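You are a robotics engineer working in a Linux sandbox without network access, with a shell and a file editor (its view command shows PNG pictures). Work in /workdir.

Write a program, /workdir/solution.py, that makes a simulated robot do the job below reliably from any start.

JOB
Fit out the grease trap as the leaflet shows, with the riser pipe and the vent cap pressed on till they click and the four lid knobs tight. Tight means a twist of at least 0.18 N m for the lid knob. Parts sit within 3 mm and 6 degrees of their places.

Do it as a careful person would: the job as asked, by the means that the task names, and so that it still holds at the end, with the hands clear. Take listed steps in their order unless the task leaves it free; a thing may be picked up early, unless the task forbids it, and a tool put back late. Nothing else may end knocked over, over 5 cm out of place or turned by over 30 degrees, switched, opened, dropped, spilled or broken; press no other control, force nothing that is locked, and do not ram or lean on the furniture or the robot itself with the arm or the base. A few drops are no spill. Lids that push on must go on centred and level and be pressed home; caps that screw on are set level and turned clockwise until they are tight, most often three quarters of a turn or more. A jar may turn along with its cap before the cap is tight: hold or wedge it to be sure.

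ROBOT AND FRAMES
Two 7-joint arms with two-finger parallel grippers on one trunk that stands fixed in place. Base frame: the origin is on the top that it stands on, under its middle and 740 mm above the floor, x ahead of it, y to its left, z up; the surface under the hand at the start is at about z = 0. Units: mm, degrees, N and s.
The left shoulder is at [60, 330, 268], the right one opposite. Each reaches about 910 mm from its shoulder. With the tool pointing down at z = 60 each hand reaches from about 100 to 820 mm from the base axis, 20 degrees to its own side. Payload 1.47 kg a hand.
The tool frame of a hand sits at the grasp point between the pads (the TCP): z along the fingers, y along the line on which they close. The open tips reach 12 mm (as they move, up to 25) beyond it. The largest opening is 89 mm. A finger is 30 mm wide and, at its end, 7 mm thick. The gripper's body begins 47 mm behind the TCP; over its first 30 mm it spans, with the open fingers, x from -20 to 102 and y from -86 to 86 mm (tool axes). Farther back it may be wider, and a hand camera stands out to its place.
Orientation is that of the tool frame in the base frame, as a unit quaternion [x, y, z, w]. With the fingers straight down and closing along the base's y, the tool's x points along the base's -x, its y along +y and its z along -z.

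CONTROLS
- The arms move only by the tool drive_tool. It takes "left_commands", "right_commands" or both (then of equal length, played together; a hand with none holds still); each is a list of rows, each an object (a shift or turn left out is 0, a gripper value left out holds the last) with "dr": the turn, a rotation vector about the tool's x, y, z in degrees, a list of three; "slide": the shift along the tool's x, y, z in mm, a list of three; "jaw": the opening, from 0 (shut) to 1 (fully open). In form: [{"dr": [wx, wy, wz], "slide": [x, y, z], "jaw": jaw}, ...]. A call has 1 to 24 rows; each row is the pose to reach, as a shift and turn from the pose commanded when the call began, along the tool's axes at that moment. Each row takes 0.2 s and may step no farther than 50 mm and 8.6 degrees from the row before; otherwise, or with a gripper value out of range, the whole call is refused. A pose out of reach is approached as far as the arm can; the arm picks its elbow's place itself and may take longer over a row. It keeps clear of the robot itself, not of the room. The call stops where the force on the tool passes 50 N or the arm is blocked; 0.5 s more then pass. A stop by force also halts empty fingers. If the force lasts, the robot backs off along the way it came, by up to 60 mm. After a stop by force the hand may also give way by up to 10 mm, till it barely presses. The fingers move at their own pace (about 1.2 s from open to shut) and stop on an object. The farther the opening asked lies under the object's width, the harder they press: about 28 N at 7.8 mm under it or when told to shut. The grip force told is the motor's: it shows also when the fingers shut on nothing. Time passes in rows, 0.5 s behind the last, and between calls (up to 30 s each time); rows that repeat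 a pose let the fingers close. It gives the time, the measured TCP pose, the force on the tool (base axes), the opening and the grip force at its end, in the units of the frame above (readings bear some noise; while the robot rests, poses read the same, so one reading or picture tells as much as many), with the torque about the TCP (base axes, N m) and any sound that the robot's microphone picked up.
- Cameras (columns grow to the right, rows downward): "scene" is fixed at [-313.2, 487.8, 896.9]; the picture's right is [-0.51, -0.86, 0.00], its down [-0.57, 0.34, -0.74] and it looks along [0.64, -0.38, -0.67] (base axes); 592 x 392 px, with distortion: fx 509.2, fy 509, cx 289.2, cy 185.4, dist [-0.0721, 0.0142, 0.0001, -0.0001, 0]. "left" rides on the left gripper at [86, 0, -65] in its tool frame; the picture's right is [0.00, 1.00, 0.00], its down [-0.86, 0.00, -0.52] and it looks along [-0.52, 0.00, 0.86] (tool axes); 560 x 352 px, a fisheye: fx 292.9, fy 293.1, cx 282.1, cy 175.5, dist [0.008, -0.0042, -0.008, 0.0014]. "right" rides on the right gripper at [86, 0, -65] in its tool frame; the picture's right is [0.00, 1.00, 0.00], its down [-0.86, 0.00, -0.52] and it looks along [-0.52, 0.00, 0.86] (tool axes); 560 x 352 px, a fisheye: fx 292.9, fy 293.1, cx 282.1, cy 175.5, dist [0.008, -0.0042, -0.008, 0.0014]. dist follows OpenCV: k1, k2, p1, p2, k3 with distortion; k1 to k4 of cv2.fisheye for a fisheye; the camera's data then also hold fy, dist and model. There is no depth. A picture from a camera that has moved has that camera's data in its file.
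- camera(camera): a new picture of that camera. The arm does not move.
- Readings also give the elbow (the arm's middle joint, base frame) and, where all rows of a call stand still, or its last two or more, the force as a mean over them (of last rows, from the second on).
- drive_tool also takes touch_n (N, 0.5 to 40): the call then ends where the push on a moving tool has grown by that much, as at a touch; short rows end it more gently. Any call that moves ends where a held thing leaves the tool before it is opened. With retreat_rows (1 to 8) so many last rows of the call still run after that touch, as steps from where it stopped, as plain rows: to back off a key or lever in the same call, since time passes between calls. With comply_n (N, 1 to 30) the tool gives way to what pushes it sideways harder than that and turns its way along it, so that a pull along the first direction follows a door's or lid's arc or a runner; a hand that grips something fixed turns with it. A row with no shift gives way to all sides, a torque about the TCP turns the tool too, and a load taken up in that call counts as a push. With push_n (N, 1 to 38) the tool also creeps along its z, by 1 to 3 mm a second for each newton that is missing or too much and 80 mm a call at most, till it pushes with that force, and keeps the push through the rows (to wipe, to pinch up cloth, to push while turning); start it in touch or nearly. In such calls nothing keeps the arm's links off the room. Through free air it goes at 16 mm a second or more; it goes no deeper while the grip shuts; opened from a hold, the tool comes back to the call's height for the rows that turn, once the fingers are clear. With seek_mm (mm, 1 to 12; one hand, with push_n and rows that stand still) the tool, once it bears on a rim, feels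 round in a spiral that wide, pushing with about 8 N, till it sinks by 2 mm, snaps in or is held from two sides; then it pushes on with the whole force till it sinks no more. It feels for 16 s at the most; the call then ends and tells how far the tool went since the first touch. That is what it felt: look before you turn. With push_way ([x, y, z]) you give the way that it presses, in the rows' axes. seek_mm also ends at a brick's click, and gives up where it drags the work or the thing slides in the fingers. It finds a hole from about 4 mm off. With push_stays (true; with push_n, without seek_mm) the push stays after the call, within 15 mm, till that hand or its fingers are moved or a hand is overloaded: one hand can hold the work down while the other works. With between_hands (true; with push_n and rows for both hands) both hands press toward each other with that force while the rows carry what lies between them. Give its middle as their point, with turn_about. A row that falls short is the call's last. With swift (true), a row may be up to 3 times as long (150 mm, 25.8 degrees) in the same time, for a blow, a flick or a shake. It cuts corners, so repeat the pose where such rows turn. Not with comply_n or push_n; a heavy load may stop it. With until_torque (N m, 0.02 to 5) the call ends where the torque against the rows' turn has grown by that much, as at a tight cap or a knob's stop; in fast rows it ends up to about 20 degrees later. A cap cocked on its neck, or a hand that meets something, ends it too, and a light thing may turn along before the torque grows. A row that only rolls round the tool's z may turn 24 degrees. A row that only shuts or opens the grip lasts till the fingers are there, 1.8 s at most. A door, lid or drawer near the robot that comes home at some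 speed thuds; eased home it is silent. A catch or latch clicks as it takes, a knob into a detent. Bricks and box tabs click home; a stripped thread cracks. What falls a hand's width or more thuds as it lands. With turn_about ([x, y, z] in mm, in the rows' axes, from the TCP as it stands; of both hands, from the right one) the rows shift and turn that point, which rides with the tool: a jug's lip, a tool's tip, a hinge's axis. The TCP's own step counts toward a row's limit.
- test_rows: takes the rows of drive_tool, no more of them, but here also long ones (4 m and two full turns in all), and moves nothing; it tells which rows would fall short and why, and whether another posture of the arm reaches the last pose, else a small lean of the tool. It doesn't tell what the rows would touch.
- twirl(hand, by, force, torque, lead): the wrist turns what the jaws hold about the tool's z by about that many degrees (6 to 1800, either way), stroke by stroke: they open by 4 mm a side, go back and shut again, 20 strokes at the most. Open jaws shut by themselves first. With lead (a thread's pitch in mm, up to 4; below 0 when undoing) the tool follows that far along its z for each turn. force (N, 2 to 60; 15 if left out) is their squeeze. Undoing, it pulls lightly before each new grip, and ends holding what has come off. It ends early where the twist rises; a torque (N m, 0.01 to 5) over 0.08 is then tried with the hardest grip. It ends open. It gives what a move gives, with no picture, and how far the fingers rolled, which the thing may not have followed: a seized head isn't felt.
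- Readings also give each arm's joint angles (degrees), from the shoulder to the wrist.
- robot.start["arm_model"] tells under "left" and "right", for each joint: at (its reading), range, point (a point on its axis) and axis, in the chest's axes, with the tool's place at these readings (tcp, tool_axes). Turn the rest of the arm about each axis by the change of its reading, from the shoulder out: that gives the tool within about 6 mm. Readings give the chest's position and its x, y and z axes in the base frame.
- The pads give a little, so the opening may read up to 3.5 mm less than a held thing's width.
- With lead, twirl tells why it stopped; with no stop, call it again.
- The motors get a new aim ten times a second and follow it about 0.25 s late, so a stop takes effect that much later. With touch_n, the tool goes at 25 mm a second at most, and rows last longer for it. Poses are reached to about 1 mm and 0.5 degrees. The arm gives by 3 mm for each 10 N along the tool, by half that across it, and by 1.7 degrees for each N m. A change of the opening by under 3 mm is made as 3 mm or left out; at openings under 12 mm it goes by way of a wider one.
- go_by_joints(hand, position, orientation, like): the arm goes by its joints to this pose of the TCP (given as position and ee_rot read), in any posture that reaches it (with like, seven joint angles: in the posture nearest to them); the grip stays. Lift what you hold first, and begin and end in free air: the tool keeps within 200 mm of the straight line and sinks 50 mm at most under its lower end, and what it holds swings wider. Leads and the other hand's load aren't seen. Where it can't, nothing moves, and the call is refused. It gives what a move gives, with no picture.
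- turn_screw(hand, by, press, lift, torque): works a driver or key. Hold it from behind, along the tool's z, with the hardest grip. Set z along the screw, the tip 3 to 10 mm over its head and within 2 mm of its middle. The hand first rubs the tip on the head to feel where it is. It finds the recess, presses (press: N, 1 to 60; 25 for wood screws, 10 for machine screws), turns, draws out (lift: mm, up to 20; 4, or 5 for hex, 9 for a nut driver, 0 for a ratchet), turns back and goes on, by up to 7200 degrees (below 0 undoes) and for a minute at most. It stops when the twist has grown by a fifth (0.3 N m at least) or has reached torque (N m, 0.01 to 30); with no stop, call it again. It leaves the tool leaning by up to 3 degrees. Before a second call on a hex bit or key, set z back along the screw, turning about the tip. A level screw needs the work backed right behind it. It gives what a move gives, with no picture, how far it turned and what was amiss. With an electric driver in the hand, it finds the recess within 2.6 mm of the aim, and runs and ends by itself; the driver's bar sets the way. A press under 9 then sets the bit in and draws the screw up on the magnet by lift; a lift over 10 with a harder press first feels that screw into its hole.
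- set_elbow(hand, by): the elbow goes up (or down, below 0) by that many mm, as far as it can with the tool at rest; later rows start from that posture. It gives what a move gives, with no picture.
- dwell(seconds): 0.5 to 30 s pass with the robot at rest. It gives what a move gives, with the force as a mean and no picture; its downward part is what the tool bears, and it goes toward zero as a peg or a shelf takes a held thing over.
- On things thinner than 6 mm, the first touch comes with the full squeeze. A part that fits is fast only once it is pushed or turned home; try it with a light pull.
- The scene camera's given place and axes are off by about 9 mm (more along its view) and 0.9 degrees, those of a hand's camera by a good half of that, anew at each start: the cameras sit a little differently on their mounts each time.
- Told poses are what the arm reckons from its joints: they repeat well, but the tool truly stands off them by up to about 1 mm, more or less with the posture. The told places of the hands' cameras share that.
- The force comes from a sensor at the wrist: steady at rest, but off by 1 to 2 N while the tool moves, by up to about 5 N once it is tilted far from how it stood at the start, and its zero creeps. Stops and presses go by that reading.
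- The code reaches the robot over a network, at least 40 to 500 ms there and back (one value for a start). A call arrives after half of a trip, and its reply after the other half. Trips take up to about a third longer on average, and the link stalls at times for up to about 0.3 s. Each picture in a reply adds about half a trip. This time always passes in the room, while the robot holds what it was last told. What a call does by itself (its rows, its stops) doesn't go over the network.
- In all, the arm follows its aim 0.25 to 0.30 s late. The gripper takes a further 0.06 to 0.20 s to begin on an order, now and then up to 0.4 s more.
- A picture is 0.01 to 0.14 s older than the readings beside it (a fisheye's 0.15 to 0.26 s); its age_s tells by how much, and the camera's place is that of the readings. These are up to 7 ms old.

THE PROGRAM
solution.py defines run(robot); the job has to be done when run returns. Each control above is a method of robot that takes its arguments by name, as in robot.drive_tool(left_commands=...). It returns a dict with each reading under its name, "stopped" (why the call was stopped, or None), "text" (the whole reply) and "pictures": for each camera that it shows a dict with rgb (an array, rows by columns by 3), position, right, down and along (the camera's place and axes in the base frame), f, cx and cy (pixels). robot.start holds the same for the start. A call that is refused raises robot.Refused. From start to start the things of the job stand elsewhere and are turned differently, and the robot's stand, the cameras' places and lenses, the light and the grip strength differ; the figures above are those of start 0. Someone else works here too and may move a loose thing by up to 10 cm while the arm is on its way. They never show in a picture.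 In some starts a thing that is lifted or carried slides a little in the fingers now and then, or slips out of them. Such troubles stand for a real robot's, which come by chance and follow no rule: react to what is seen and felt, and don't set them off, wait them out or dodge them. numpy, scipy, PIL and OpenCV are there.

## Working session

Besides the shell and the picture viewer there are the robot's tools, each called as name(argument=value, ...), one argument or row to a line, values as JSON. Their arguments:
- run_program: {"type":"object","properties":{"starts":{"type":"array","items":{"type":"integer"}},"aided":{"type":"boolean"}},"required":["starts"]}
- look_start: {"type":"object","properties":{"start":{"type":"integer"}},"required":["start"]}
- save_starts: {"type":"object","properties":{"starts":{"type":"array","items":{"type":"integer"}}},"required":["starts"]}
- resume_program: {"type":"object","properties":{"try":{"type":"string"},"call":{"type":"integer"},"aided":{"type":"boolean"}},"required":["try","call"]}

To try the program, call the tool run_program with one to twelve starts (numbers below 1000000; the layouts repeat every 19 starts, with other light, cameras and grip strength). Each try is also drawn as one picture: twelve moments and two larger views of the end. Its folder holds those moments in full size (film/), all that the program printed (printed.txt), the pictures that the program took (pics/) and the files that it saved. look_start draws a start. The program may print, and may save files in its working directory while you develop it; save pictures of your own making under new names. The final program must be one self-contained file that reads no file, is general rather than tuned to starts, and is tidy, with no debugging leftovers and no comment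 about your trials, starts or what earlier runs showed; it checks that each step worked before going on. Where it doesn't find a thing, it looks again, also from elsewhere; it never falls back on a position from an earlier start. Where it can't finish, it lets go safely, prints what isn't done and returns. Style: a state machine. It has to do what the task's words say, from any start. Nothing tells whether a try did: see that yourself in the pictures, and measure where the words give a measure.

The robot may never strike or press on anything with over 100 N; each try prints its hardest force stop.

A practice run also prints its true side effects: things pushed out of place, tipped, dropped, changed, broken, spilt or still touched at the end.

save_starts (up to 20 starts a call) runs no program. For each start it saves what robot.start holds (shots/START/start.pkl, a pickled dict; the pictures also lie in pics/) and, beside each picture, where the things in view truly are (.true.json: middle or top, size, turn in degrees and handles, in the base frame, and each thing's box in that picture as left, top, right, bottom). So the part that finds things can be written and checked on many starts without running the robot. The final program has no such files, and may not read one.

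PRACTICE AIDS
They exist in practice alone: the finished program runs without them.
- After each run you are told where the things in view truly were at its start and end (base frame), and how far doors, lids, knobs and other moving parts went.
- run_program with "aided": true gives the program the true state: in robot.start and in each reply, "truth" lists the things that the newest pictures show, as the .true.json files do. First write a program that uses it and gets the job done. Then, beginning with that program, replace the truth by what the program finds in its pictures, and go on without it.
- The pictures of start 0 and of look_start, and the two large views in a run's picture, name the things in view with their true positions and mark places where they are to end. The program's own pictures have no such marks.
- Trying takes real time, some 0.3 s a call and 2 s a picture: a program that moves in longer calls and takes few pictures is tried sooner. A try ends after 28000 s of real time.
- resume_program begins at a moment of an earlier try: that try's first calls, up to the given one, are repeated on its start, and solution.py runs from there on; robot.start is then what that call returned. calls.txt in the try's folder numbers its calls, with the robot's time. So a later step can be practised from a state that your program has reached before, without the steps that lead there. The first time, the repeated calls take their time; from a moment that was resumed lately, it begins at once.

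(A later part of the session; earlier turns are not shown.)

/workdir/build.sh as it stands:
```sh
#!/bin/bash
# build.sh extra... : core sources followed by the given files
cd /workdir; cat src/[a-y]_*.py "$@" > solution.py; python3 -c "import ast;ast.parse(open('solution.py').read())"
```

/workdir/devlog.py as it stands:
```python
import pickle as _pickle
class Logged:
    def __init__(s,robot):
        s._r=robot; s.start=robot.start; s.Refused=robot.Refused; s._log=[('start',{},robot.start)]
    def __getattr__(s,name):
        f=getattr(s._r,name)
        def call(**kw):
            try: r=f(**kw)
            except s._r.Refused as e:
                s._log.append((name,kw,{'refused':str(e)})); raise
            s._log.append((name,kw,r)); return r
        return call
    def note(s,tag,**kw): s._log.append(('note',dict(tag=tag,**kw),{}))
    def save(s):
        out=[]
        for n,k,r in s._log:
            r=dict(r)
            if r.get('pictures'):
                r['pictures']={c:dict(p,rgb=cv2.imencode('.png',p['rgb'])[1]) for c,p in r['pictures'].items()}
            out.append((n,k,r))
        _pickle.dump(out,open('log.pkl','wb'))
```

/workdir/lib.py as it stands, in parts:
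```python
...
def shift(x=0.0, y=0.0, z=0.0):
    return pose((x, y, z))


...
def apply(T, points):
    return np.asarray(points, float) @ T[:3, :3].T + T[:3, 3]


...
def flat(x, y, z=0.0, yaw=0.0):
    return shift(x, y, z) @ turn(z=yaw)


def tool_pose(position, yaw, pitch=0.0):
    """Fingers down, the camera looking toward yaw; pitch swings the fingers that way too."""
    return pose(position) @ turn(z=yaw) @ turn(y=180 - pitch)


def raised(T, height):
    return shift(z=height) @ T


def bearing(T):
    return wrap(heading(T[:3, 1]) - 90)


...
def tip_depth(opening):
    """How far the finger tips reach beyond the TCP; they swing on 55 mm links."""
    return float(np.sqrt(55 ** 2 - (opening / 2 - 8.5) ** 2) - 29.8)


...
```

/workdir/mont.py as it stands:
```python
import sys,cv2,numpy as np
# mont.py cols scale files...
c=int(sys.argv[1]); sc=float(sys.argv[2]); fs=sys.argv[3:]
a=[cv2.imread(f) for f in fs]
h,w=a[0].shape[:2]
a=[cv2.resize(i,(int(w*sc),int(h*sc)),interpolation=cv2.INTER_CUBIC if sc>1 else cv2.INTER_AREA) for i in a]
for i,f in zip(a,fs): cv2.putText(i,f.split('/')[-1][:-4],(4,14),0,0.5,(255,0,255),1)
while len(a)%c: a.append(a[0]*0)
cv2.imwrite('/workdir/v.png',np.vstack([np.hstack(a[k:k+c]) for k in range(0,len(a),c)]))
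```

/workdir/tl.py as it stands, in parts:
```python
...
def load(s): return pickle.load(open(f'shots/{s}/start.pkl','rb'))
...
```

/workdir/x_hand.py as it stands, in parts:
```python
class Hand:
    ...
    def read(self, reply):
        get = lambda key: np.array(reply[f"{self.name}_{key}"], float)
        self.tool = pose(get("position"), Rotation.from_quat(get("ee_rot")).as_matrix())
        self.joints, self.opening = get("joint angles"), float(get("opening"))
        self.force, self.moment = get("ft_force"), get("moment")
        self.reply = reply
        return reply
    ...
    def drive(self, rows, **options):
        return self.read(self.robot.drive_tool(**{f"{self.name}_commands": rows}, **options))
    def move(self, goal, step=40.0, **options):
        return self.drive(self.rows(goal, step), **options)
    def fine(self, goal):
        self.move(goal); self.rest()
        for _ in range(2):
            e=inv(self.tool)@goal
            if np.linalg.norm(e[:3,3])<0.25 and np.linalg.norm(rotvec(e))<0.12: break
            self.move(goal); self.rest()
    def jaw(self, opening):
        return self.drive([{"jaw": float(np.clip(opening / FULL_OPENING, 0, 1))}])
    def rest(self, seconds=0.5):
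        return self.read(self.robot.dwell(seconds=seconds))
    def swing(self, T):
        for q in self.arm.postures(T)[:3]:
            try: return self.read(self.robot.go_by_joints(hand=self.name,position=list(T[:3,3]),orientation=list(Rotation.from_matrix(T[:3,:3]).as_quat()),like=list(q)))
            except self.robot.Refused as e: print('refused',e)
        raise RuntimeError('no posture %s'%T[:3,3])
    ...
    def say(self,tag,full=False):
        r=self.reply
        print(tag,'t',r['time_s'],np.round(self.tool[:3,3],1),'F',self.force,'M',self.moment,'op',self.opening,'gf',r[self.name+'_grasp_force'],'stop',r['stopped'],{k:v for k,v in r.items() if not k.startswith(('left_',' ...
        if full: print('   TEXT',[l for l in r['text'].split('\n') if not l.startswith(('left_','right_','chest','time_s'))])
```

View /workdir/v.png

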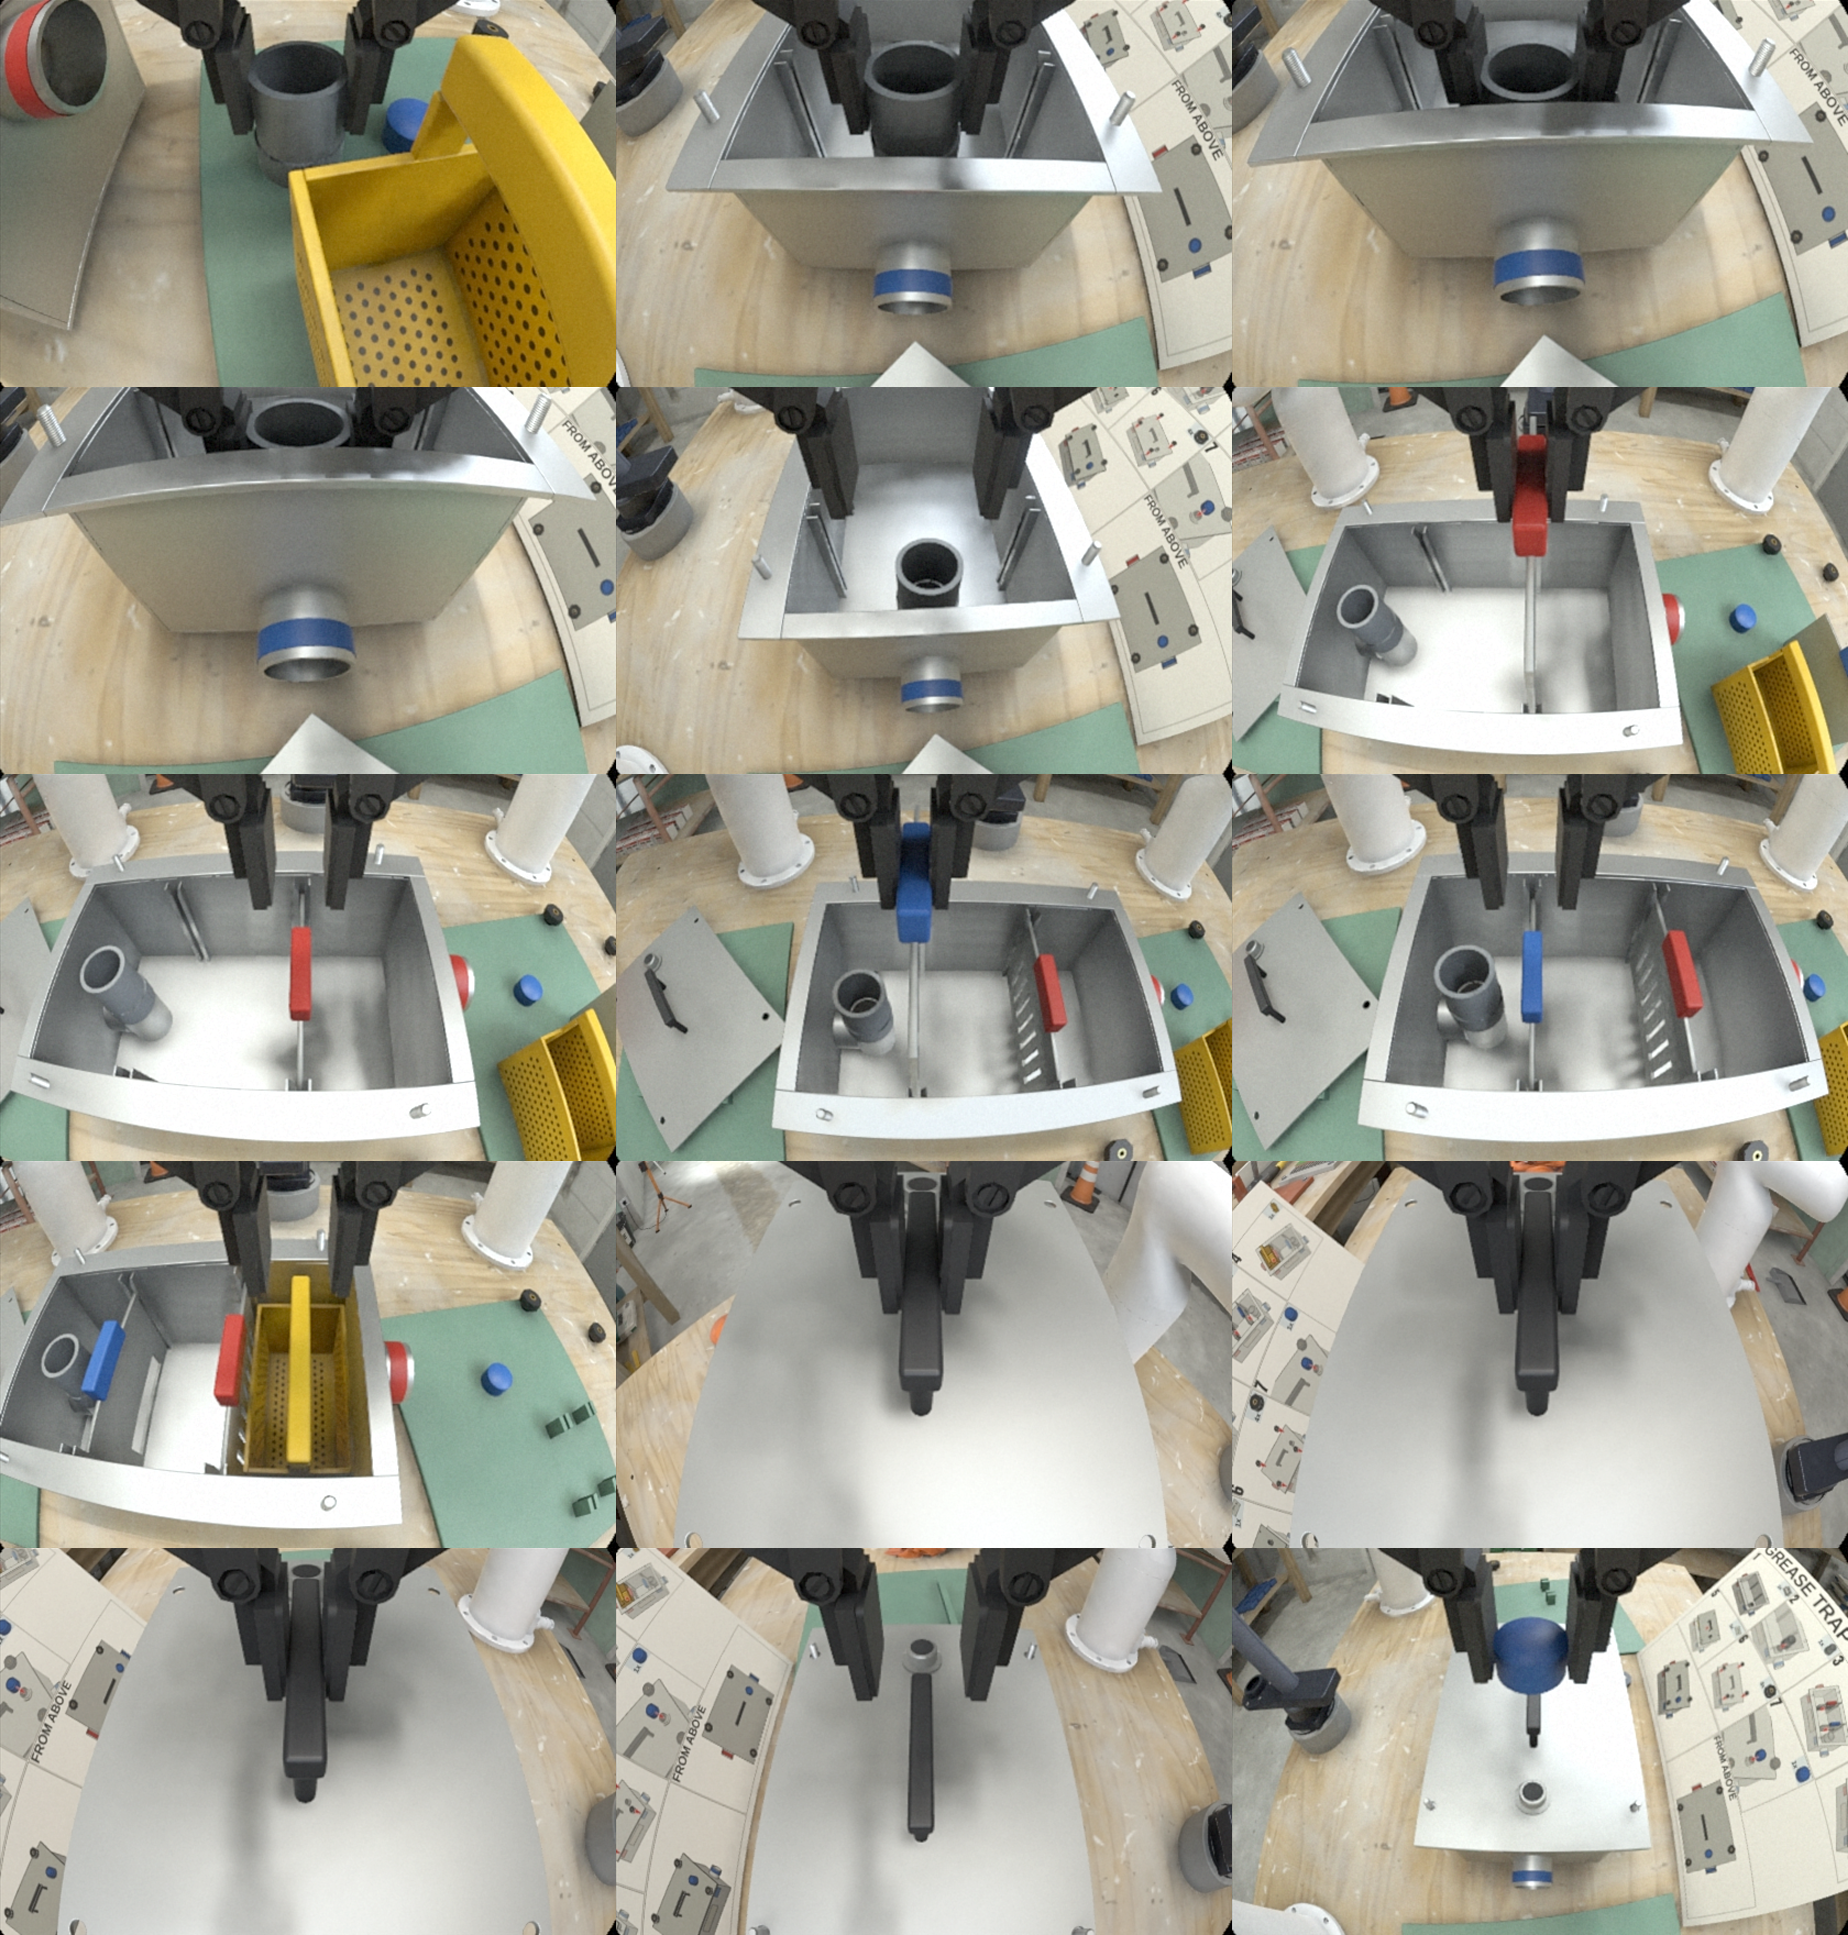

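```bash
cd /workdir
grep -n go_by runs/010_start38/calls.txt | cut -c1-150 | sed -n 10,16p
cat > t_man2.py <<'E'
def run(robot):
    robot=Logged(robot)
    try: go(robot)
    finally: robot.save()
def go(robot):
    import pickle
    s=pickle.load(open('/workdir/shots/0/start.pkl','rb'))
    robot.start={**s,**{k:v for k,v in robot.start.items() if k!='pictures'}}
    Lh,Rh=Hand(robot,'left'),Hand(robot,'right')
    h=Lh; K=flat(335,-60,0,-90)
    def at(p,yaw,w,depth): # tool pose with finger tips 'depth' below point p at opening w
        return tool_pose((p[0],p[1],p[2]-depth+tip_depth(w)),yaw)
    def up(z): h.move(raised(h.tool,z-h.tool[2,3]))
    def look(name,p):
        h.rest(); robot.note('look'); r=robot.camera(camera=h.name)
        t=min([t for t in r['truth'] if t['name']==name],key=lambda t:np.linalg.norm(np.subtract(t['centre'][:2],p[:2])))
        print('   truth',name,t['centre'],t['yaw'],t['tilt']); return (t['centre'][0],t['centre'][1],t['foot_top_z'][1])
    def pick(name,p,yaw,w,depth,op):
        G=at(p,yaw,w,depth); h.swing(raised(G,250-G[2,3])); h.jaw(op); p=look(name,p); G=at(p,yaw,w,depth); h.fine(raised(G,45)); p=look(name,p); G=at(p,yaw,w,depth); h.fine(G); h.jaw(0); h.say('grip'); h.move(raised(G,30),15); up(250); look(name,p)
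    for n,(p,yaw,st,off) in enumerate([((441,484,20),200,(-100,85),(0,0)),((467,80,20),135,(-100,-85),(1.5,0)),((237,443,20),180,(100,85),(0,3)),((199,313,28),180,(100,-85),(0,0))]):
        pick('lid knob',p,yaw,28,11,46)
        q=apply(K,(*st,134+20)); G=shift(*off)@at(q,150,28,11)
        h.swing(raised(G,250-G[2,3])); h.fine(raised(G,8)); look('lid knob',q)
        h.move(raised(G,-15),5,touch_n=3); h.say('touch'); print('entered',G[2,3]-h.tool[2,3]); look('lid knob',q)
        if n==2: h.drive([{}]*3,push_n=8,seek_mm=4); h.say('seek'); look('lid knob',q)
        if n==1: h.drive([{}]*5,push_n=5); h.say('push'); look('lid knob',q)
        for k in range(3):
            h.read(robot.twirl(hand='left',by=1080,force=[20,20,15,28][n],torque=[0.25,0.25,0.3,0.22][n],lead=1.0)); h.say('twirl'); look('lid knob',q)
            if h.reply['fingers rolled']<900: break
        h.jaw(0); h.say('shut')
        h.drive([{'dr':[0,0,k*1.5]} for k in range(1,17)],until_torque=0.22); h.say('proof'); print(bearing(h.tool)); look('lid knob',q)
        h.jaw(45); up(250)
    pick('vent cap',(305.1,221.5,27),180,30,13,48)
    q=apply(K,(90,0,118+17.5+19)); G=at(q,90,30,13)
    h.swing(raised(G,250-G[2,3])); h.fine(raised(G,10))
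    h.move(raised(G,-20),5,touch_n=4); h.say('touch'); print('entered',G[2,3]-h.tool[2,3]); look('vent cap',q)
    for f in (10,18,26,34,38):
        h.drive([{}]*6,push_n=f); h.say('push %d'%f); snap='heard' in h.reply; look('vent cap',q)
        if snap: break
    h.jaw(45); up(230); look('vent cap',q)
E
sed -i "s/and k not in('text','stopped','time_s','pictures','truth')/and k not in('text','stopped','time_s','pictures','truth') and 'joints allow' not in k and 'stopped in' not in k/; s/'stop',r\['stopped'\]/'stop',str(r['stopped']).split('; the comm')[0]/" x_hand.py
./build.sh devlog.py x_hand.py t_man2.py
```

```text
169:169 274.6 s go_by_joints
170:170 277.2 s go_by_joints
193:193 310.2 s go_by_joints
210:210 335.3 s go_by_joints
211:211 338.8 s go_by_joints
234:234 372.4 s go_by_joints
259:259 424.6 s go_by_joints
```

resume_program(
  try="010_start38",
  call=210,
  aided=true,
)

```text
start 38: the program crashed; ended at 409 s after 38 calls; force stops 0; side effects: none; picture: runs/011_start38/film.png
truly, at the start (base frame, mm): grease trap tank middle [335.0, -60.0, 67.0], turned -90.0 degrees; inlet baffle middle [397.0, 345.0, 59.0], turned -78.0 degrees; outlet baffle middle [407.0, 296.0, 57.0], turned -78.0 degrees; strainer basket middle [431.0, 209.0, 59.0], turned -78.0 degrees; trap lid middle [319.0, -395.0, 38.0], turned -132.0 degrees; riser pipe middle [317.0, 165.0, 34.0], turned -78.0 degrees; lid knob middle [512.0, 418.0, 10.0], turned 38.0 degrees; lid knob middle [237.0, 443.0, 10.0], turned -21.0 degrees; lid knob middle [199.0, 313.0, 18.0], turned -61.0 degrees; lid knob middle [467.0, 80.0, 10.0], turned 60.0 degrees; vent cap middle [305.0, 221.0, 18.0], turned 53.0 degrees; leaflet middle [603.0, -60.0, 133.0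], turned -90.0 degrees; trap parts board middle [356.0, 250.0, 17.0], turned -78.0 degrees; trap lid board middle [358.0, -370.0, 9.0], turned -83.0 degrees
truly, at the end (base frame, mm): grease trap tank middle [335.0, -60.0, 67.0], turned -90.0 degrees; trap lid middle [335.0, -60.0, 138.0], turned -90.0 degrees; lid knob middle [409.0, 89.0, 12.0], turned 166.0 degrees; lid knob middle [237.0, 443.0, 10.0], turned -21.0 degrees; lid knob middle [199.0, 313.0, 18.0], turned -61.0 degrees; lid knob middle [467.0, 80.0, 10.0], turned 60.0 degrees; vent cap middle [305.0, 221.0, 18.0], turned 53.0 degrees; leaflet middle [603.0, -60.0, 133.0], turned -90.0 degrees; trap parts board middle [356.0, 250.0, 17.0], turned -78.0 degrees; orange work t-shirt middle [312.0, -668.0, 44.0], its own corners (two of the hem, then the upper outer ends) [[320.0, -762.0, 3.0], [294.0, -658.0, 2.0], [441.0, -749.0, 12.0], [253.0, -737.0, 1.0]], the middle of its top edge [344.0, -558.0, 5.0], 12% lying open; trap lid board middle [358.0, -370.0, 9.0], turned -83.0 degrees
   truth lid knob [512.0, 418.0, 10.0] 38.0 0
   truth lid knob [441.0, 484.0, 10.0] 38.0 0
grip t 364.3 [440.4 484.5  33.4] F [ 0.4 -0.1  0.5] M [0.03 0.04 0.  ] op 20.0 gf 27.4 stop None {}
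   truth lid knob [440.0, 484.0, 229.0] 20.0 90
   truth lid knob [419.0, 41.0, 156.0] -30.0 90
touch t 384.5 [419.4  39.9 167.1] F [-0.1  0.2  1.1] M [0.03 0.01 0.02] op 20.0 gf 28.0 stop stopped in row 4 (left hand): the force on the tool changed by as much as was asked {}
entered 0.8243090408641081
   truth lid knob [419.0, 41.0, 147.0] -30.0 90
twirl t 407.1 [420.6  40.1 164.2] F [-0.1 -0.5  0.1] M [ 0.08 -0.02  0.01] op 0.0 gf 22.9 stop the grip shut on nothing {'heard': 'thud', 'fingers rolled': 160.0, 'strokes': 2}
   truth lid knob [409.0, 89.0, 12.0] 166.0 55
Traceback (most recent call last):
  File "solution.py", line 736, in run
    try: go(robot)
         ~~^^^^^^^
  File "solution.py", line 762, in go
    if h.reply['fingers rolled']<900: break
       ~~~~~~~^^^^^^^^^^^^^^^^^^
KeyError: 'fingers rolled'
```

```bash
cd /workdir && ls runs/011_start38/pics runs/011_start38/film | head -40; cat runs/011_start38/calls.txt | tail -42 | head -24; python3 mont.py 2 1.6 $(ls runs/011_start38/pics/*left.png | tail -6 | head -4)
```

```text
runs/011_start38/film:
00_0s.png
01_24s.png
02_42s.png
03_78s.png
04_101s.png
05_121s.png
06_153s.png
07_181s.png
08_228s.png
09_281s.png
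10_332s.png
11_409s.png

runs/011_start38/pics:
251_left.json
251_left.png
260_left.json
260_left.png
272_left.json
272_left.png
281_left.json
281_left.png
284_left.json
284_left.png
288_left.json
288_left.png
207 329.5 s dwell
208 329.9 s camera
209 331.5 s drive_tool
210 335.3 s go_by_joints
211 337.9 s go_by_joints
212 339.8 s drive_tool
213 341.2 s dwell
214 341.7 s camera
215 344.7 s drive_tool
216 346.2 s dwell
217 348.1 s drive_tool
218 349.5 s dwell
219 350.7 s drive_tool
220 352.1 s dwell
221 353.6 s dwell
222 354.1 s camera
223 355.9 s drive_tool
224 357.3 s dwell
225 358.4 s drive_tool
226 359.9 s dwell
227 361.0 s drive_tool
228 362.5 s dwell
229 364.3 s drive_tool
230 366.0 s drive_tool
```

View /workdir/v.png

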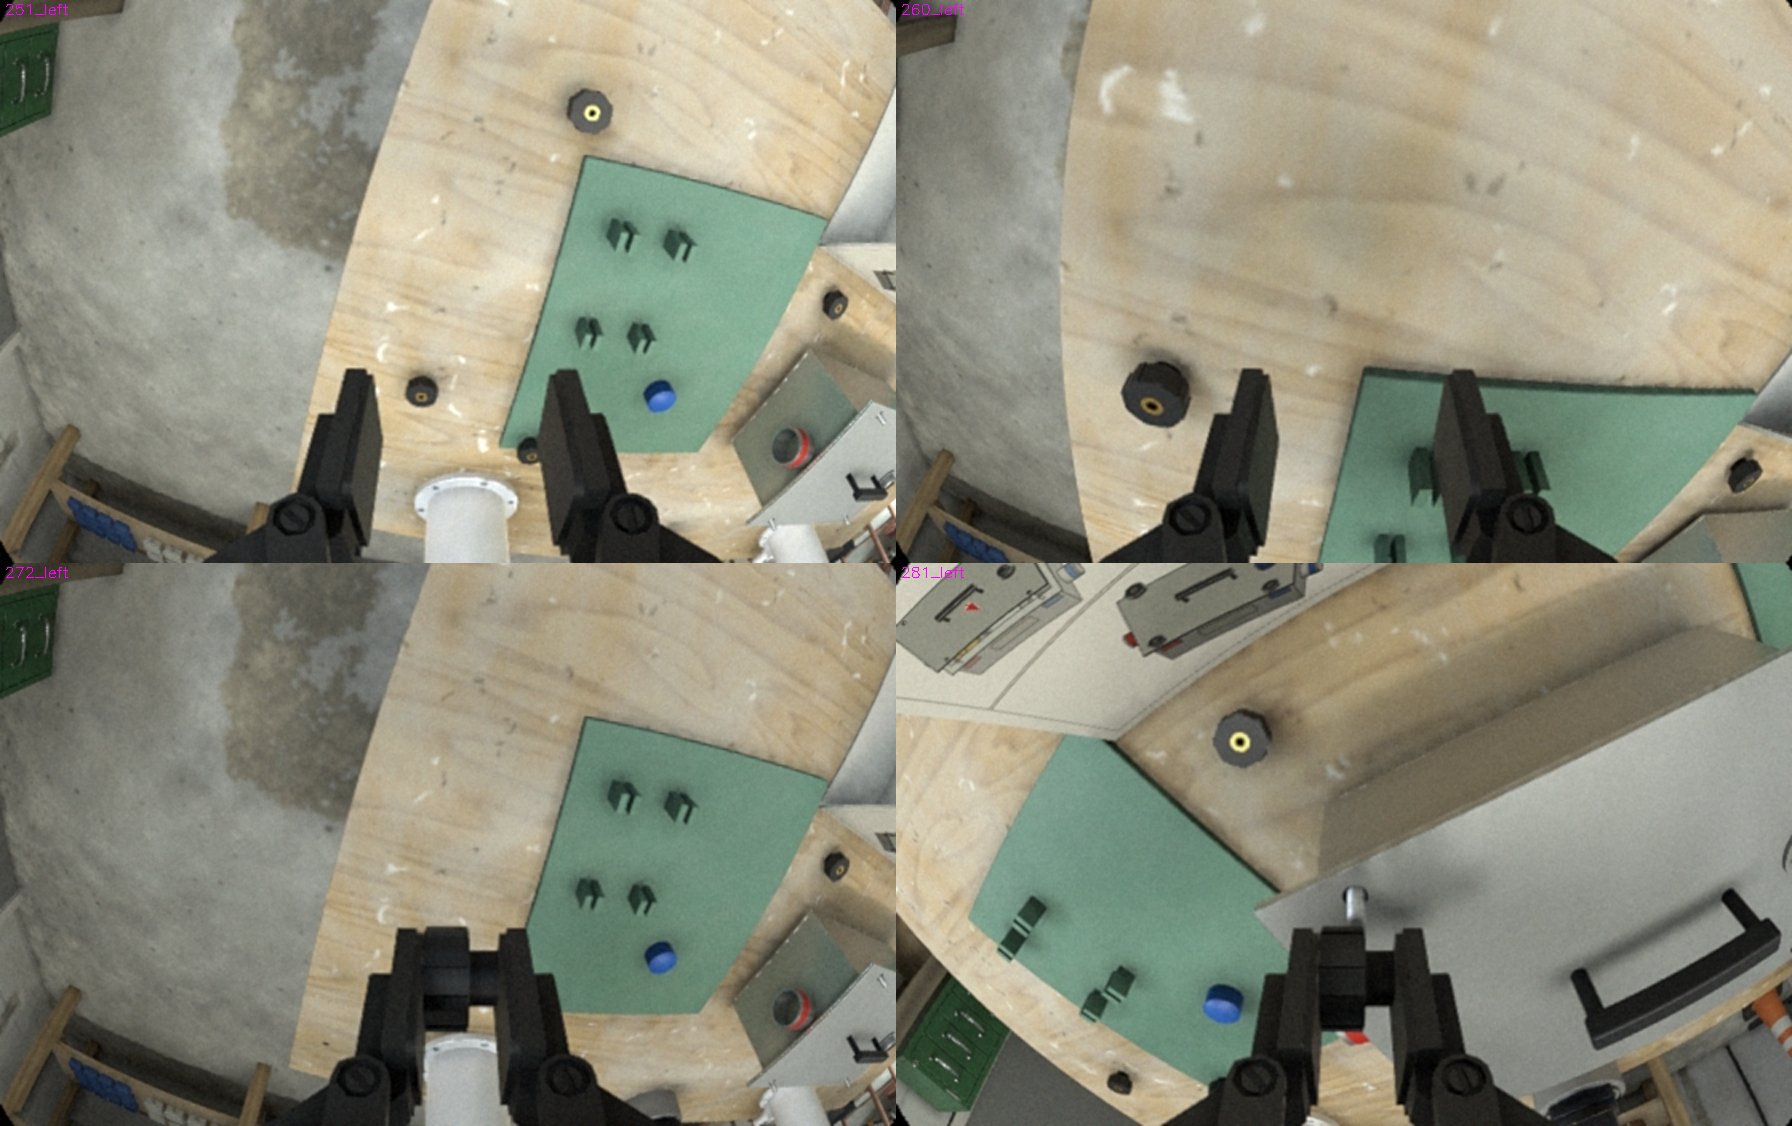

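```bash
cd /workdir && sed -i "s/p=look(name,p); G=at(p,yaw,w,depth); h.fine(G);/p=look(name,p); G=at(p,yaw,w,depth); h.move(raised(G,45)); h.fine(G);/; s/h.reply\['fingers rolled'\]<900/'stop' in str(h.reply['stopped']) or 'tight' in h.reply['text'] or float(h.reply['text'].split('fingers rolled: ')[1].split()[0])<900/" t_man2.py && ./build.sh devlog.py x_hand.py t_man2.py; python3 - <<'E'
import json,glob
for s in range(19):
    T={}
    for f in glob.glob(f'/workdir/shots/{s}/pics/*.true.json'):
        for t in json.load(open(f))['things']: T[t['name'],tuple(t['centre'])]=t
    print(s,[(t['name'][:6],t['centre'][2],t['tilt']) for t in T.values() if t.get('tilt')])
E
```

```text
0 []
1 [('riser ', 19.0, 92)]
2 [('riser ', 19.0, 92)]
3 [('strain', 55.0, 4), ('riser ', 27.0, 92)]
4 [('riser ', 19.0, 92)]
5 [('trap l', 37.0, 6), ('riser ', 23.0, 83)]
6 [('trap l', 37.0, 6), ('riser ', 19.0, 92)]
7 [('riser ', 26.0, 94)]
8 [('riser ', 27.0, 92)]
9 [('riser ', 19.0, 92)]
10 [('riser ', 27.0, 92), ('lid kn', 13.0, 90)]
11 [('riser ', 19.0, 92)]
12 [('riser ', 27.0, 92)]
13 [('riser ', 19.0, 92)]
14 [('riser ', 27.0, 92)]
15 [('riser ', 27.0, 92)]
16 [('riser ', 19.0, 92)]
17 [('riser ', 19.0, 92)]
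18 [('riser ', 27.0, 92)]
```

resume_program(
  try="010_start38",
  call=210,
  aided=true,
)

```text
start 38: the program crashed; ended at 456 s after 39 calls; force stops 0; side effects: none; picture: runs/012_start38/film.png
truly, at the start (base frame, mm): grease trap tank middle [335.0, -60.0, 67.0], turned -90.0 degrees; inlet baffle middle [397.0, 345.0, 59.0], turned -78.0 degrees; outlet baffle middle [407.0, 296.0, 57.0], turned -78.0 degrees; strainer basket middle [431.0, 209.0, 59.0], turned -78.0 degrees; trap lid middle [319.0, -395.0, 38.0], turned -132.0 degrees; riser pipe middle [317.0, 165.0, 34.0], turned -78.0 degrees; lid knob middle [512.0, 418.0, 10.0], turned 38.0 degrees; lid knob middle [237.0, 443.0, 10.0], turned -21.0 degrees; lid knob middle [199.0, 313.0, 18.0], turned -61.0 degrees; lid knob middle [467.0, 80.0, 10.0], turned 60.0 degrees; vent cap middle [305.0, 221.0, 18.0], turned 53.0 degrees; leaflet middle [603.0, -60.0, 133.0], turned -90.0 degrees; trap parts board middle [356.0, 250.0, 17.0], turned -78.0 degrees; trap lid board middle [358.0, -370.0, 9.0], turned -83.0 degrees
truly, at the end (base frame, mm): grease trap tank middle [335.0, -60.0, 67.0], turned -90.0 degrees; trap lid middle [335.0, -60.0, 138.0], turned -90.0 degrees; lid knob middle [420.0, 40.0, 132.0], turned 12.0 degrees; lid knob middle [237.0, 443.0, 10.0], turned -21.0 degrees; lid knob middle [199.0, 313.0, 18.0], turned -61.0 degrees; lid knob middle [467.0, 80.0, 10.0], turned 60.0 degrees; vent cap middle [305.0, 221.0, 18.0], turned 53.0 degrees; leaflet middle [603.0, -60.0, 133.0], turned -90.0 degrees; trap parts board middle [356.0, 250.0, 17.0], turned -78.0 degrees; orange work t-shirt middle [312.0, -668.0, 44.0], its own corners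 (two of the hem, then the upper outer ends) [[320.0, -762.0, 3.0], [294.0, -658.0, 2.0], [441.0, -749.0, 12.0], [253.0, -737.0, 1.0]], the middle of its top edge [344.0, -558.0, 5.0], 12% lying open; trap lid board middle [358.0, -370.0, 9.0], turned -83.0 degrees
   truth lid knob [512.0, 418.0, 10.0] 38.0 0
   truth lid knob [441.0, 484.0, 10.0] 38.0 0
grip t 365.8 [440.9 483.7  33.4] F [ 0.3 -0.1  0.3] M [0.01 0.03 0.  ] op 26.0 gf 28.3 stop None {}
   truth lid knob [442.0, 484.0, 227.0] 43.0 1
   truth lid knob [421.0, 40.0, 153.0] -7.0 0
touch t 387.3 [419.6  40.  158.4] F [ 0.3 -0.4  0.9] M [0.06 0.   0.02] op 26.0 gf 27.9 stop stopped in row 5 (left hand): the force on the tool changed by as much as was asked {}
entered 9.524309040864097
   truth lid knob [420.0, 40.0, 135.0] -7.0 0
twirl t 453.6 [419.3  39.9 154.5] F [-0.4 -0.3  0.3] M [ 0.04 -0.06  0.01] op 39.2 gf 0.0 stop None {'fingers rolled': 1060.0, 'strokes': 7}
   truth lid knob [420.0, 40.0, 132.0] 12.0 0
Traceback (most recent call last):
  File "solution.py", line 736, in run
    try: go(robot)
         ~~^^^^^^^
  File "solution.py", line 762, in go
    if 'stop' in str(h.reply['stopped']) or 'tight' in h.reply['text'] or float(h.reply['text'].split('fingers rolled: ')[1].split()[0])<900: break
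                                                                                ~~~~~~~~~~~~~~~~~~~~~~~~~~~~~~~~~~~~~~~~~^^^
IndexError: list index out of range
```

```bash
cd /workdir && python3 - <<'E'
s=open('t_man2.py').read()
a=s.index("            h.read(robot.twirl"); b=s.index("        h.jaw(0); h.say('shut')")
s=s[:a]+"""            r=h.read(robot.twirl(hand='left',by=[1800,720,1800,1800][n],force=[20,20,15,28][n],torque=[0.25,0.25,0.3,0.22][n],lead=1.0)); h.say('twirl',1); look('lid knob',q)
            if r['fingers rolled']<650 or r['stopped']: break
"""+s[b:]
open('t_man2.py','w').write(s)
E
./build.sh devlog.py x_hand.py t_man2.py
```

```text
(no output)
```

resume_program(
  try="010_start38",
  call=210,
  aided=true,
)

```text
start 38: the program ran to its end; ended at 971 s after 245 calls; force stops 2, the hardest at 56 N; side effects: none; picture: runs/013_start38/film.png
truly, at the start (base frame, mm): grease trap tank middle [335.0, -60.0, 67.0], turned -90.0 degrees; inlet baffle middle [397.0, 345.0, 59.0], turned -78.0 degrees; outlet baffle middle [407.0, 296.0, 57.0], turned -78.0 degrees; strainer basket middle [431.0, 209.0, 59.0], turned -78.0 degrees; trap lid middle [319.0, -395.0, 38.0], turned -132.0 degrees; riser pipe middle [317.0, 165.0, 34.0], turned -78.0 degrees; lid knob middle [512.0, 418.0, 10.0], turned 38.0 degrees; lid knob middle [237.0, 443.0, 10.0], turned -21.0 degrees; lid knob middle [199.0, 313.0, 18.0], turned -61.0 degrees; lid knob middle [467.0, 80.0, 10.0], turned 60.0 degrees; vent cap middle [305.0, 221.0, 18.0], turned 53.0 degrees; leaflet middle [603.0, -60.0, 133.0], turned -90.0 degrees; trap parts board middle [356.0, 250.0, 17.0], turned -78.0 degrees; trap lid board middle [358.0, -370.0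, 9.0], turned -83.0 degrees
truly, at the end (base frame, mm): grease trap tank middle [325.0, -61.0, 67.0], turned -86.0 degrees; trap lid middle [326.0, -61.0, 138.0], turned -86.0 degrees; lid knob middle [402.0, 45.0, 131.0], turned -18.0 degrees; lid knob middle [417.0, -154.0, 131.0], turned -70.0 degrees; lid knob middle [199.0, 313.0, 18.0], turned -61.0 degrees; vent cap middle [343.0, -155.0, 137.0], turned -44.0 degrees; trap lid board middle [358.0, -370.0, 9.0], turned -83.0 degrees; leaflet middle [603.0, -60.0, 133.0], turned -90.0 degrees; orange work t-shirt middle [312.0, -668.0, 44.0], its own corners (two of the hem, then the upper outer ends) [[320.0, -762.0, 3.0], [294.0, -658.0, 2.0], [441.0, -749.0, 12.0], [253.0, -737.0, 1.0]], the middle of its top edge [344.0, -558.0, 5.0], 12% lying open; trap parts board middle [356.0, 250.0, 17.0], turned -78.0 degrees
 much as was asked {'stops so far': '2, the hardest at 56 N'}
entered 10.624309040864091
   truth lid knob [417.0, -154.0, 131.0] -71.0 0
twirl t 881.3 [ 250.7 -160.3  157.7] F [ 0.1 -1.2  0.2] M [0.2  0.02 0.02] op 0.0 gf 15.7 stop the jaws are shut, and hold nothing {'stops so far': '2, the hardest at 56 N', 'fingers rolled': 0.0, 'strokes': 0}
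   TEXT ['stops so far: 2, the hardest at 56 N', 'fingers rolled: 0.0', 'strokes: 0', 'stopped: the jaws are shut, and hold nothing']
   truth lid knob [417.0, -154.0, 131.0] -71.0 0
shut t 884.5 [ 250.7 -160.3  157.7] F [ 0.1 -1.2  0.3] M [0.2  0.01 0.02] op 0.0 gf 15.5 stop None {'stops so far': '2, the hardest at 56 N'}
proof t 888.8 [ 250.9 -160.2  158.1] F [ 0.4 -1.3  0.1] M [0.21 0.03 0.02] op 0.0 gf 16.0 stop None {'stops so far': '2, the hardest at 56 N'}
126.25450002042595
   truth lid knob [417.0, -154.0, 131.0] -71.0 0
   truth vent cap [305.0, 221.0, 18.0] 53.0 0
   truth vent cap [305.0, 221.0, 18.0] 53.0 0
grip t 922.6 [304.8 220.5  38.1] F [ 0.4 -1.7 -0.1] M [0.25 0.05 0.01] op 30.0 gf 27.7 stop None {'stops so far': '2, the hardest at 56 N'}
   truth vent cap [306.0, 220.0, 230.0] 52.0 0
touch t 942.0 [ 335.7 -150.1  165. ] F [ 0.3 -1.2  0.3] M [0.22 0.06 0.  ] op 30.0 gf 27.3 stop stopped in row 4 (left hand): the force on the tool changed by as much as was asked {'stops so far': '2, the hardest at 56 N'}
entered 1.3145584986274628
   truth vent cap [336.0, -150.0, 144.0] -38.0 0
push 10 t 946.4 [ 336.3 -150.6  164.7] F [-0.9  1.6  9.9] M [0.31 0.22 0.  ] op 30.0 gf 28.1 stop None {'stops so far': '2, the hardest at 56 N'}
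   truth vent cap [336.0, -151.0, 144.0] -38.0 1
push 18 t 950.7 [ 337.3 -152.1  163.1] F [-1.1  1.  16.4] M [ 0.31  0.3  -0.01] op 30.4 gf 27.7 stop None {'stops so far': '2, the hardest at 56 N'}
   truth vent cap [338.0, -153.0, 144.0] -39.0 4
push 26 t 954.9 [ 337.7 -153.6  159.4] F [-2.9  4.6 26.7] M [ 0.44  0.47 -0.06] op 30.0 gf 27.7 stop None {'stops so far': '2, the hardest at 56 N'}
   truth vent cap [338.0, -153.0, 144.0] -40.0 1
push 34 t 959.2 [ 337.8 -153.8  159.3] F [-3.5  7.1 34.3] M [ 0.53  0.65 -0.11] op 30.0 gf 28.2 stop None {'stops so far': '2, the hardest at 56 N'}
   truth vent cap [338.0, -153.0, 144.0] -40.0 1
push 38 t 963.4 [ 338.  -153.9  159.3] F [-4.4  8.7 37.5] M [ 0.58  0.71 -0.13] op 30.0 gf 28.1 stop None {'stops so far': '2, the hardest at 56 N'}
   truth vent cap [338.0, -154.0, 144.0] -40.0 1
   truth vent cap [343.0, -155.0, 137.0] -44.0 39
```

```bash
cd /workdir && cat runs/013_start38/printed.txt | sed -e 's/stopped in row . (left hand): //; s/the force on the tool changed by as much as was asked/touch/' | cut -c1-330 | tr '\n' '~' | sed 's/~   truth lid knob/ T/g; s/~   truth vent cap/ T/g' | tr '~' '\n'
```

```text
   truth lid knob [512.0, 418.0, 10.0] 38.0 0 T [441.0, 484.0, 10.0] 38.0 0
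grip t 367.2 [441.7 483.8  33.7] F [-0.2 -0.4  0.6] M [ 0.05 -0.02  0.01] op 26.0 gf 28.2 stop None {} T [440.0, 485.0, 226.0] 43.0 0 T [420.0, 41.0, 152.0] -8.0 0
touch t 387.5 [419.8  39.8 158.7] F [-0.2  0.   1.3] M [ 0.03 -0.06  0.  ] op 26.0 gf 27.3 stop touch {}
entered 9.224309040864114 T [420.0, 40.0, 135.0] -8.0 0
twirl t 455.0 [419.6  39.8 156.5] F [-0.2 -0.4  0.2] M [ 0.05 -0.04  0.  ] op 39.2 gf 0.0 stop None {'fingers rolled': 1060.0, 'strokes': 7}
   TEXT ['fingers rolled: 1060.0', 'strokes: 7'] T [420.0, 40.0, 132.0] 13.0 0
twirl t 503.9 [420.   39.5 155.3] F [-0.3 -0.5  0.5] M [ 0.06 -0.05  0.01] op 39.2 gf 0.0 stop the twist at the wrist rose to the torque asked for {'fingers rolled': 400.0, 'strokes': 5}
   TEXT ['fingers rolled: 400.0', 'strokes: 5', 'stopped: the twist at the wrist rose to the torque asked for'] T [420.0, 40.0, 131.0] -22.0 0
shut t 508.0 [420.   39.6 155.3] F [ 0.4 -0.6  0.4] M [-0.23 -0.14  0.04] op 26.0 gf 27.7 stop None {}
proof t 509.4 [420.   39.6 155.3] F [-0.5 -0.6  1.3] M [ 0.29  0.   -0.22] op 26.0 gf 28.6 stop the torque grew by the amount asked {}
-179.7708151248743 T [420.0, 40.0, 131.0] -22.0 0 T [467.0, 80.0, 10.0] 60.0 0 T [467.0, 80.0, 10.0] 60.0 0
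grip t 542.4 [459.6  78.3  29.2] F [10.2  3.   2.4] M [-0.23  0.97  0.09] op 25.6 gf 27.5 stop None {'stops so far': '2, the hardest at 56 N'} T [464.0, 75.0, 231.0] 67.0 1 T [255.0, 38.0, 157.0] 82.0 0
touch t 562.5 [251.5  40.3 158.8] F [-0.2  0.1  0.5] M [ 0.11 -0.01 -0.01] op 25.6 gf 28.3 stop touch {'stops so far': '2, the hardest at 56 N'}
entered 9.124309040864091 T [255.0, 38.0, 140.0] 82.0 0
push t 566.5 [251.6  40.2 158.8] F [-1.2  1.8  4.9] M [ 0.09  0.11 -0.06] op 25.6 gf 27.9 stop None {'stops so far': '2, the hardest at 56 N'} T [255.0, 38.0, 140.0] 82.0 1
twirl t 634.5 [233.   32.7 153. ] F [ 0.3 -1.  -0.2] M [0.16 0.04 0.01] op 59.2 gf 0.1 stop None {'stops so far': '2, the hardest at 56 N', 'fingers rolled': 591.0, 'strokes': 8}
   TEXT ['stops so far: 2, the hardest at 56 N', 'fingers rolled: 591.0', 'strokes: 8'] T [233.0, 17.0, 131.0] 159.0 0
shut t 638.5 [233.   32.7 152.9] F [ 0.2 -1.3 -0.2] M [0.19 0.04 0.01] op 26.0 gf 28.2 stop None {'stops so far': '2, the hardest at 56 N'}
proof t 642.8 [233.   32.5 153.2] F [ 0.3 -1.   0. ] M [0.15 0.04 0.  ] op 26.0 gf 27.9 stop None {'stops so far': '2, the hardest at 56 N'}
-115.32144183300244 T [227.0, 18.0, 131.0] 135.0 0 T [237.0, 443.0, 10.0] -21.0 0 T [237.0, 443.0, 10.0] -21.0 0
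grip t 678.7 [237.3 443.2  33.6] F [ 0.  -0.9  0.2] M [0.17 0.01 0.  ] op 26.0 gf 27.8 stop None {'stops so far': '2, the hardest at 56 N'} T [238.0, 443.0, 226.0] -22.0 0 T [419.0, -157.0, 152.0] -52.0 1
touch t 701.7 [ 419.6 -157.   167.6] F [ 0.4 -0.6  0.9] M [0.18 0.04 0.01] op 26.0 gf 27.8 stop touch {'stops so far': '2, the hardest at 56 N'}
entered 0.32430904086410806 T [420.0, -157.0, 144.0] -52.0 1
seek t 710.3 [ 417.3 -154.5  158.9] F [ 0.  -1.8  0.7] M [0.12 0.01 0.01] op 26.0 gf 28.0 stop it sank and bears again, or is held from two sides {'the left tool went since the first touch': [-2.7, 2.9, -9.1], 'stops so far': '2, the hardest at 56 N'} T [417.0, -154.0, 135.0] -52.0 0
twirl t 776.8 [ 417.7 -155.   157.3] F [ 0.  -1.2 -0.2] M [0.2  0.   0.01] op 39.2 gf 0.0 stop None {'stops so far': '2, the hardest at 56 N', 'fingers rolled': 1100.0, 'strokes': 7}
   TEXT ['stops so far: 2, the hardest at 56 N', 'fingers rolled: 1100.0', 'strokes: 7'] T [417.0, -154.0, 132.0] -73.0 0
twirl t 815.9 [ 417.2 -154.6  155.8] F [ 0.2 -1.   0. ] M [0.16 0.03 0.01] op 39.2 gf 0.1 stop the twist at the wrist rose to the torque asked for {'stops so far': '2, the hardest at 56 N', 'fingers rolled': 323.0, 'strokes': 4}
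   TEXT ['stops so far: 2, the hardest at 56 N', 'fingers rolled: 323.0', 'strokes: 4', 'stopped: the twist at the wrist rose to the torque asked for'] T [417.0, -154.0, 131.0] -71.0 0
shut t 819.7 [ 417.2 -154.7  155.7] F [-0.5  0.   1.5] M [0.23 0.08 0.01] op 26.0 gf 27.9 stop None {'stops so far': '2, the hardest at 56 N'}
proof t 821.1 [ 417.4 -154.6  155.7] F [ 1.2 -1.6 -0.2] M [-0.06  0.02 -0.23] op 26.0 gf 27.7 stop the torque grew by the amount asked {'stops so far': '2, the hardest at 56 N'}
-3.4385445218110817 T [417.0, -154.0, 131.0] -71.0 0 T [199.0, 313.0, 18.0] -61.0 0 T [199.0, 313.0, 18.0] -61.0 0
grip t 856.0 [203.3 312.6  86.9] F [ 0.1 -1.4 -0.1] M [0.23 0.01 0.  ] op 0.0 gf 15.8 stop None {'stops so far': '2, the hardest at 56 N'} T [199.0, 313.0, 18.0] -61.0 0 T [417.0, -154.0, 131.0] -71.0 0
touch t 876.8 [ 250.7 -160.   157.3] F [ 0.4 -0.7  0.5] M [0.18 0.04 0.02] op 0.0 gf 15.5 stop touch {'stops so far': '2, the hardest at 56 N'}
entered 10.624309040864091 T [417.0, -154.0, 131.0] -71.0 0
twirl t 881.3 [ 250.7 -160.3  157.7] F [ 0.1 -1.2  0.2] M [0.2  0.02 0.02] op 0.0 gf 15.7 stop the jaws are shut, and hold nothing {'stops so far': '2, the hardest at 56 N', 'fingers rolled': 0.0, 'strokes': 0}
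   TEXT ['stops so far: 2, the hardest at 56 N', 'fingers rolled: 0.0', 'strokes: 0', 'stopped: the jaws are shut, and hold nothing'] T [417.0, -154.0, 131.0] -71.0 0
shut t 884.5 [ 250.7 -160.3  157.7] F [ 0.1 -1.2  0.3] M [0.2  0.01 0.02] op 0.0 gf 15.5 stop None {'stops so far': '2, the hardest at 56 N'}
proof t 888.8 [ 250.9 -160.2  158.1] F [ 0.4 -1.3  0.1] M [0.21 0.03 0.02] op 0.0 gf 16.0 stop None {'stops so far': '2, the hardest at 56 N'}
126.25450002042595 T [417.0, -154.0, 131.0] -71.0 0 T [305.0, 221.0, 18.0] 53.0 0 T [305.0, 221.0, 18.0] 53.0 0
grip t 922.6 [304.8 220.5  38.1] F [ 0.4 -1.7 -0.1] M [0.25 0.05 0.01] op 30.0 gf 27.7 stop None {'stops so far': '2, the hardest at 56 N'} T [306.0, 220.0, 230.0] 52.0 0
touch t 942.0 [ 335.7 -150.1  165. ] F [ 0.3 -1.2  0.3] M [0.22 0.06 0.  ] op 30.0 gf 27.3 stop touch {'stops so far': '2, the hardest at 56 N'}
entered 1.3145584986274628 T [336.0, -150.0, 144.0] -38.0 0
push 10 t 946.4 [ 336.3 -150.6  164.7] F [-0.9  1.6  9.9] M [0.31 0.22 0.  ] op 30.0 gf 28.1 stop None {'stops so far': '2, the hardest at 56 N'} T [336.0, -151.0, 144.0] -38.0 1
push 18 t 950.7 [ 337.3 -152.1  163.1] F [-1.1  1.  16.4] M [ 0.31  0.3  -0.01] op 30.4 gf 27.7 stop None {'stops so far': '2, the hardest at 56 N'} T [338.0, -153.0, 144.0] -39.0 4
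push 26 t 954.9 [ 337.7 -153.6  159.4] F [-2.9  4.6 26.7] M [ 0.44  0.47 -0.06] op 30.0 gf 27.7 stop None {'stops so far': '2, the hardest at 56 N'} T [338.0, -153.0, 144.0] -40.0 1
push 34 t 959.2 [ 337.8 -153.8  159.3] F [-3.5  7.1 34.3] M [ 0.53  0.65 -0.11] op 30.0 gf 28.2 stop None {'stops so far': '2, the hardest at 56 N'} T [338.0, -153.0, 144.0] -40.0 1
push 38 t 963.4 [ 338.  -153.9  159.3] F [-4.4  8.7 37.5] M [ 0.58  0.71 -0.13] op 30.0 gf 28.1 stop None {'stops so far': '2, the hardest at 56 N'} T [338.0, -154.0, 144.0] -40.0 1 T [343.0, -155.0, 137.0] -44.0 39
```

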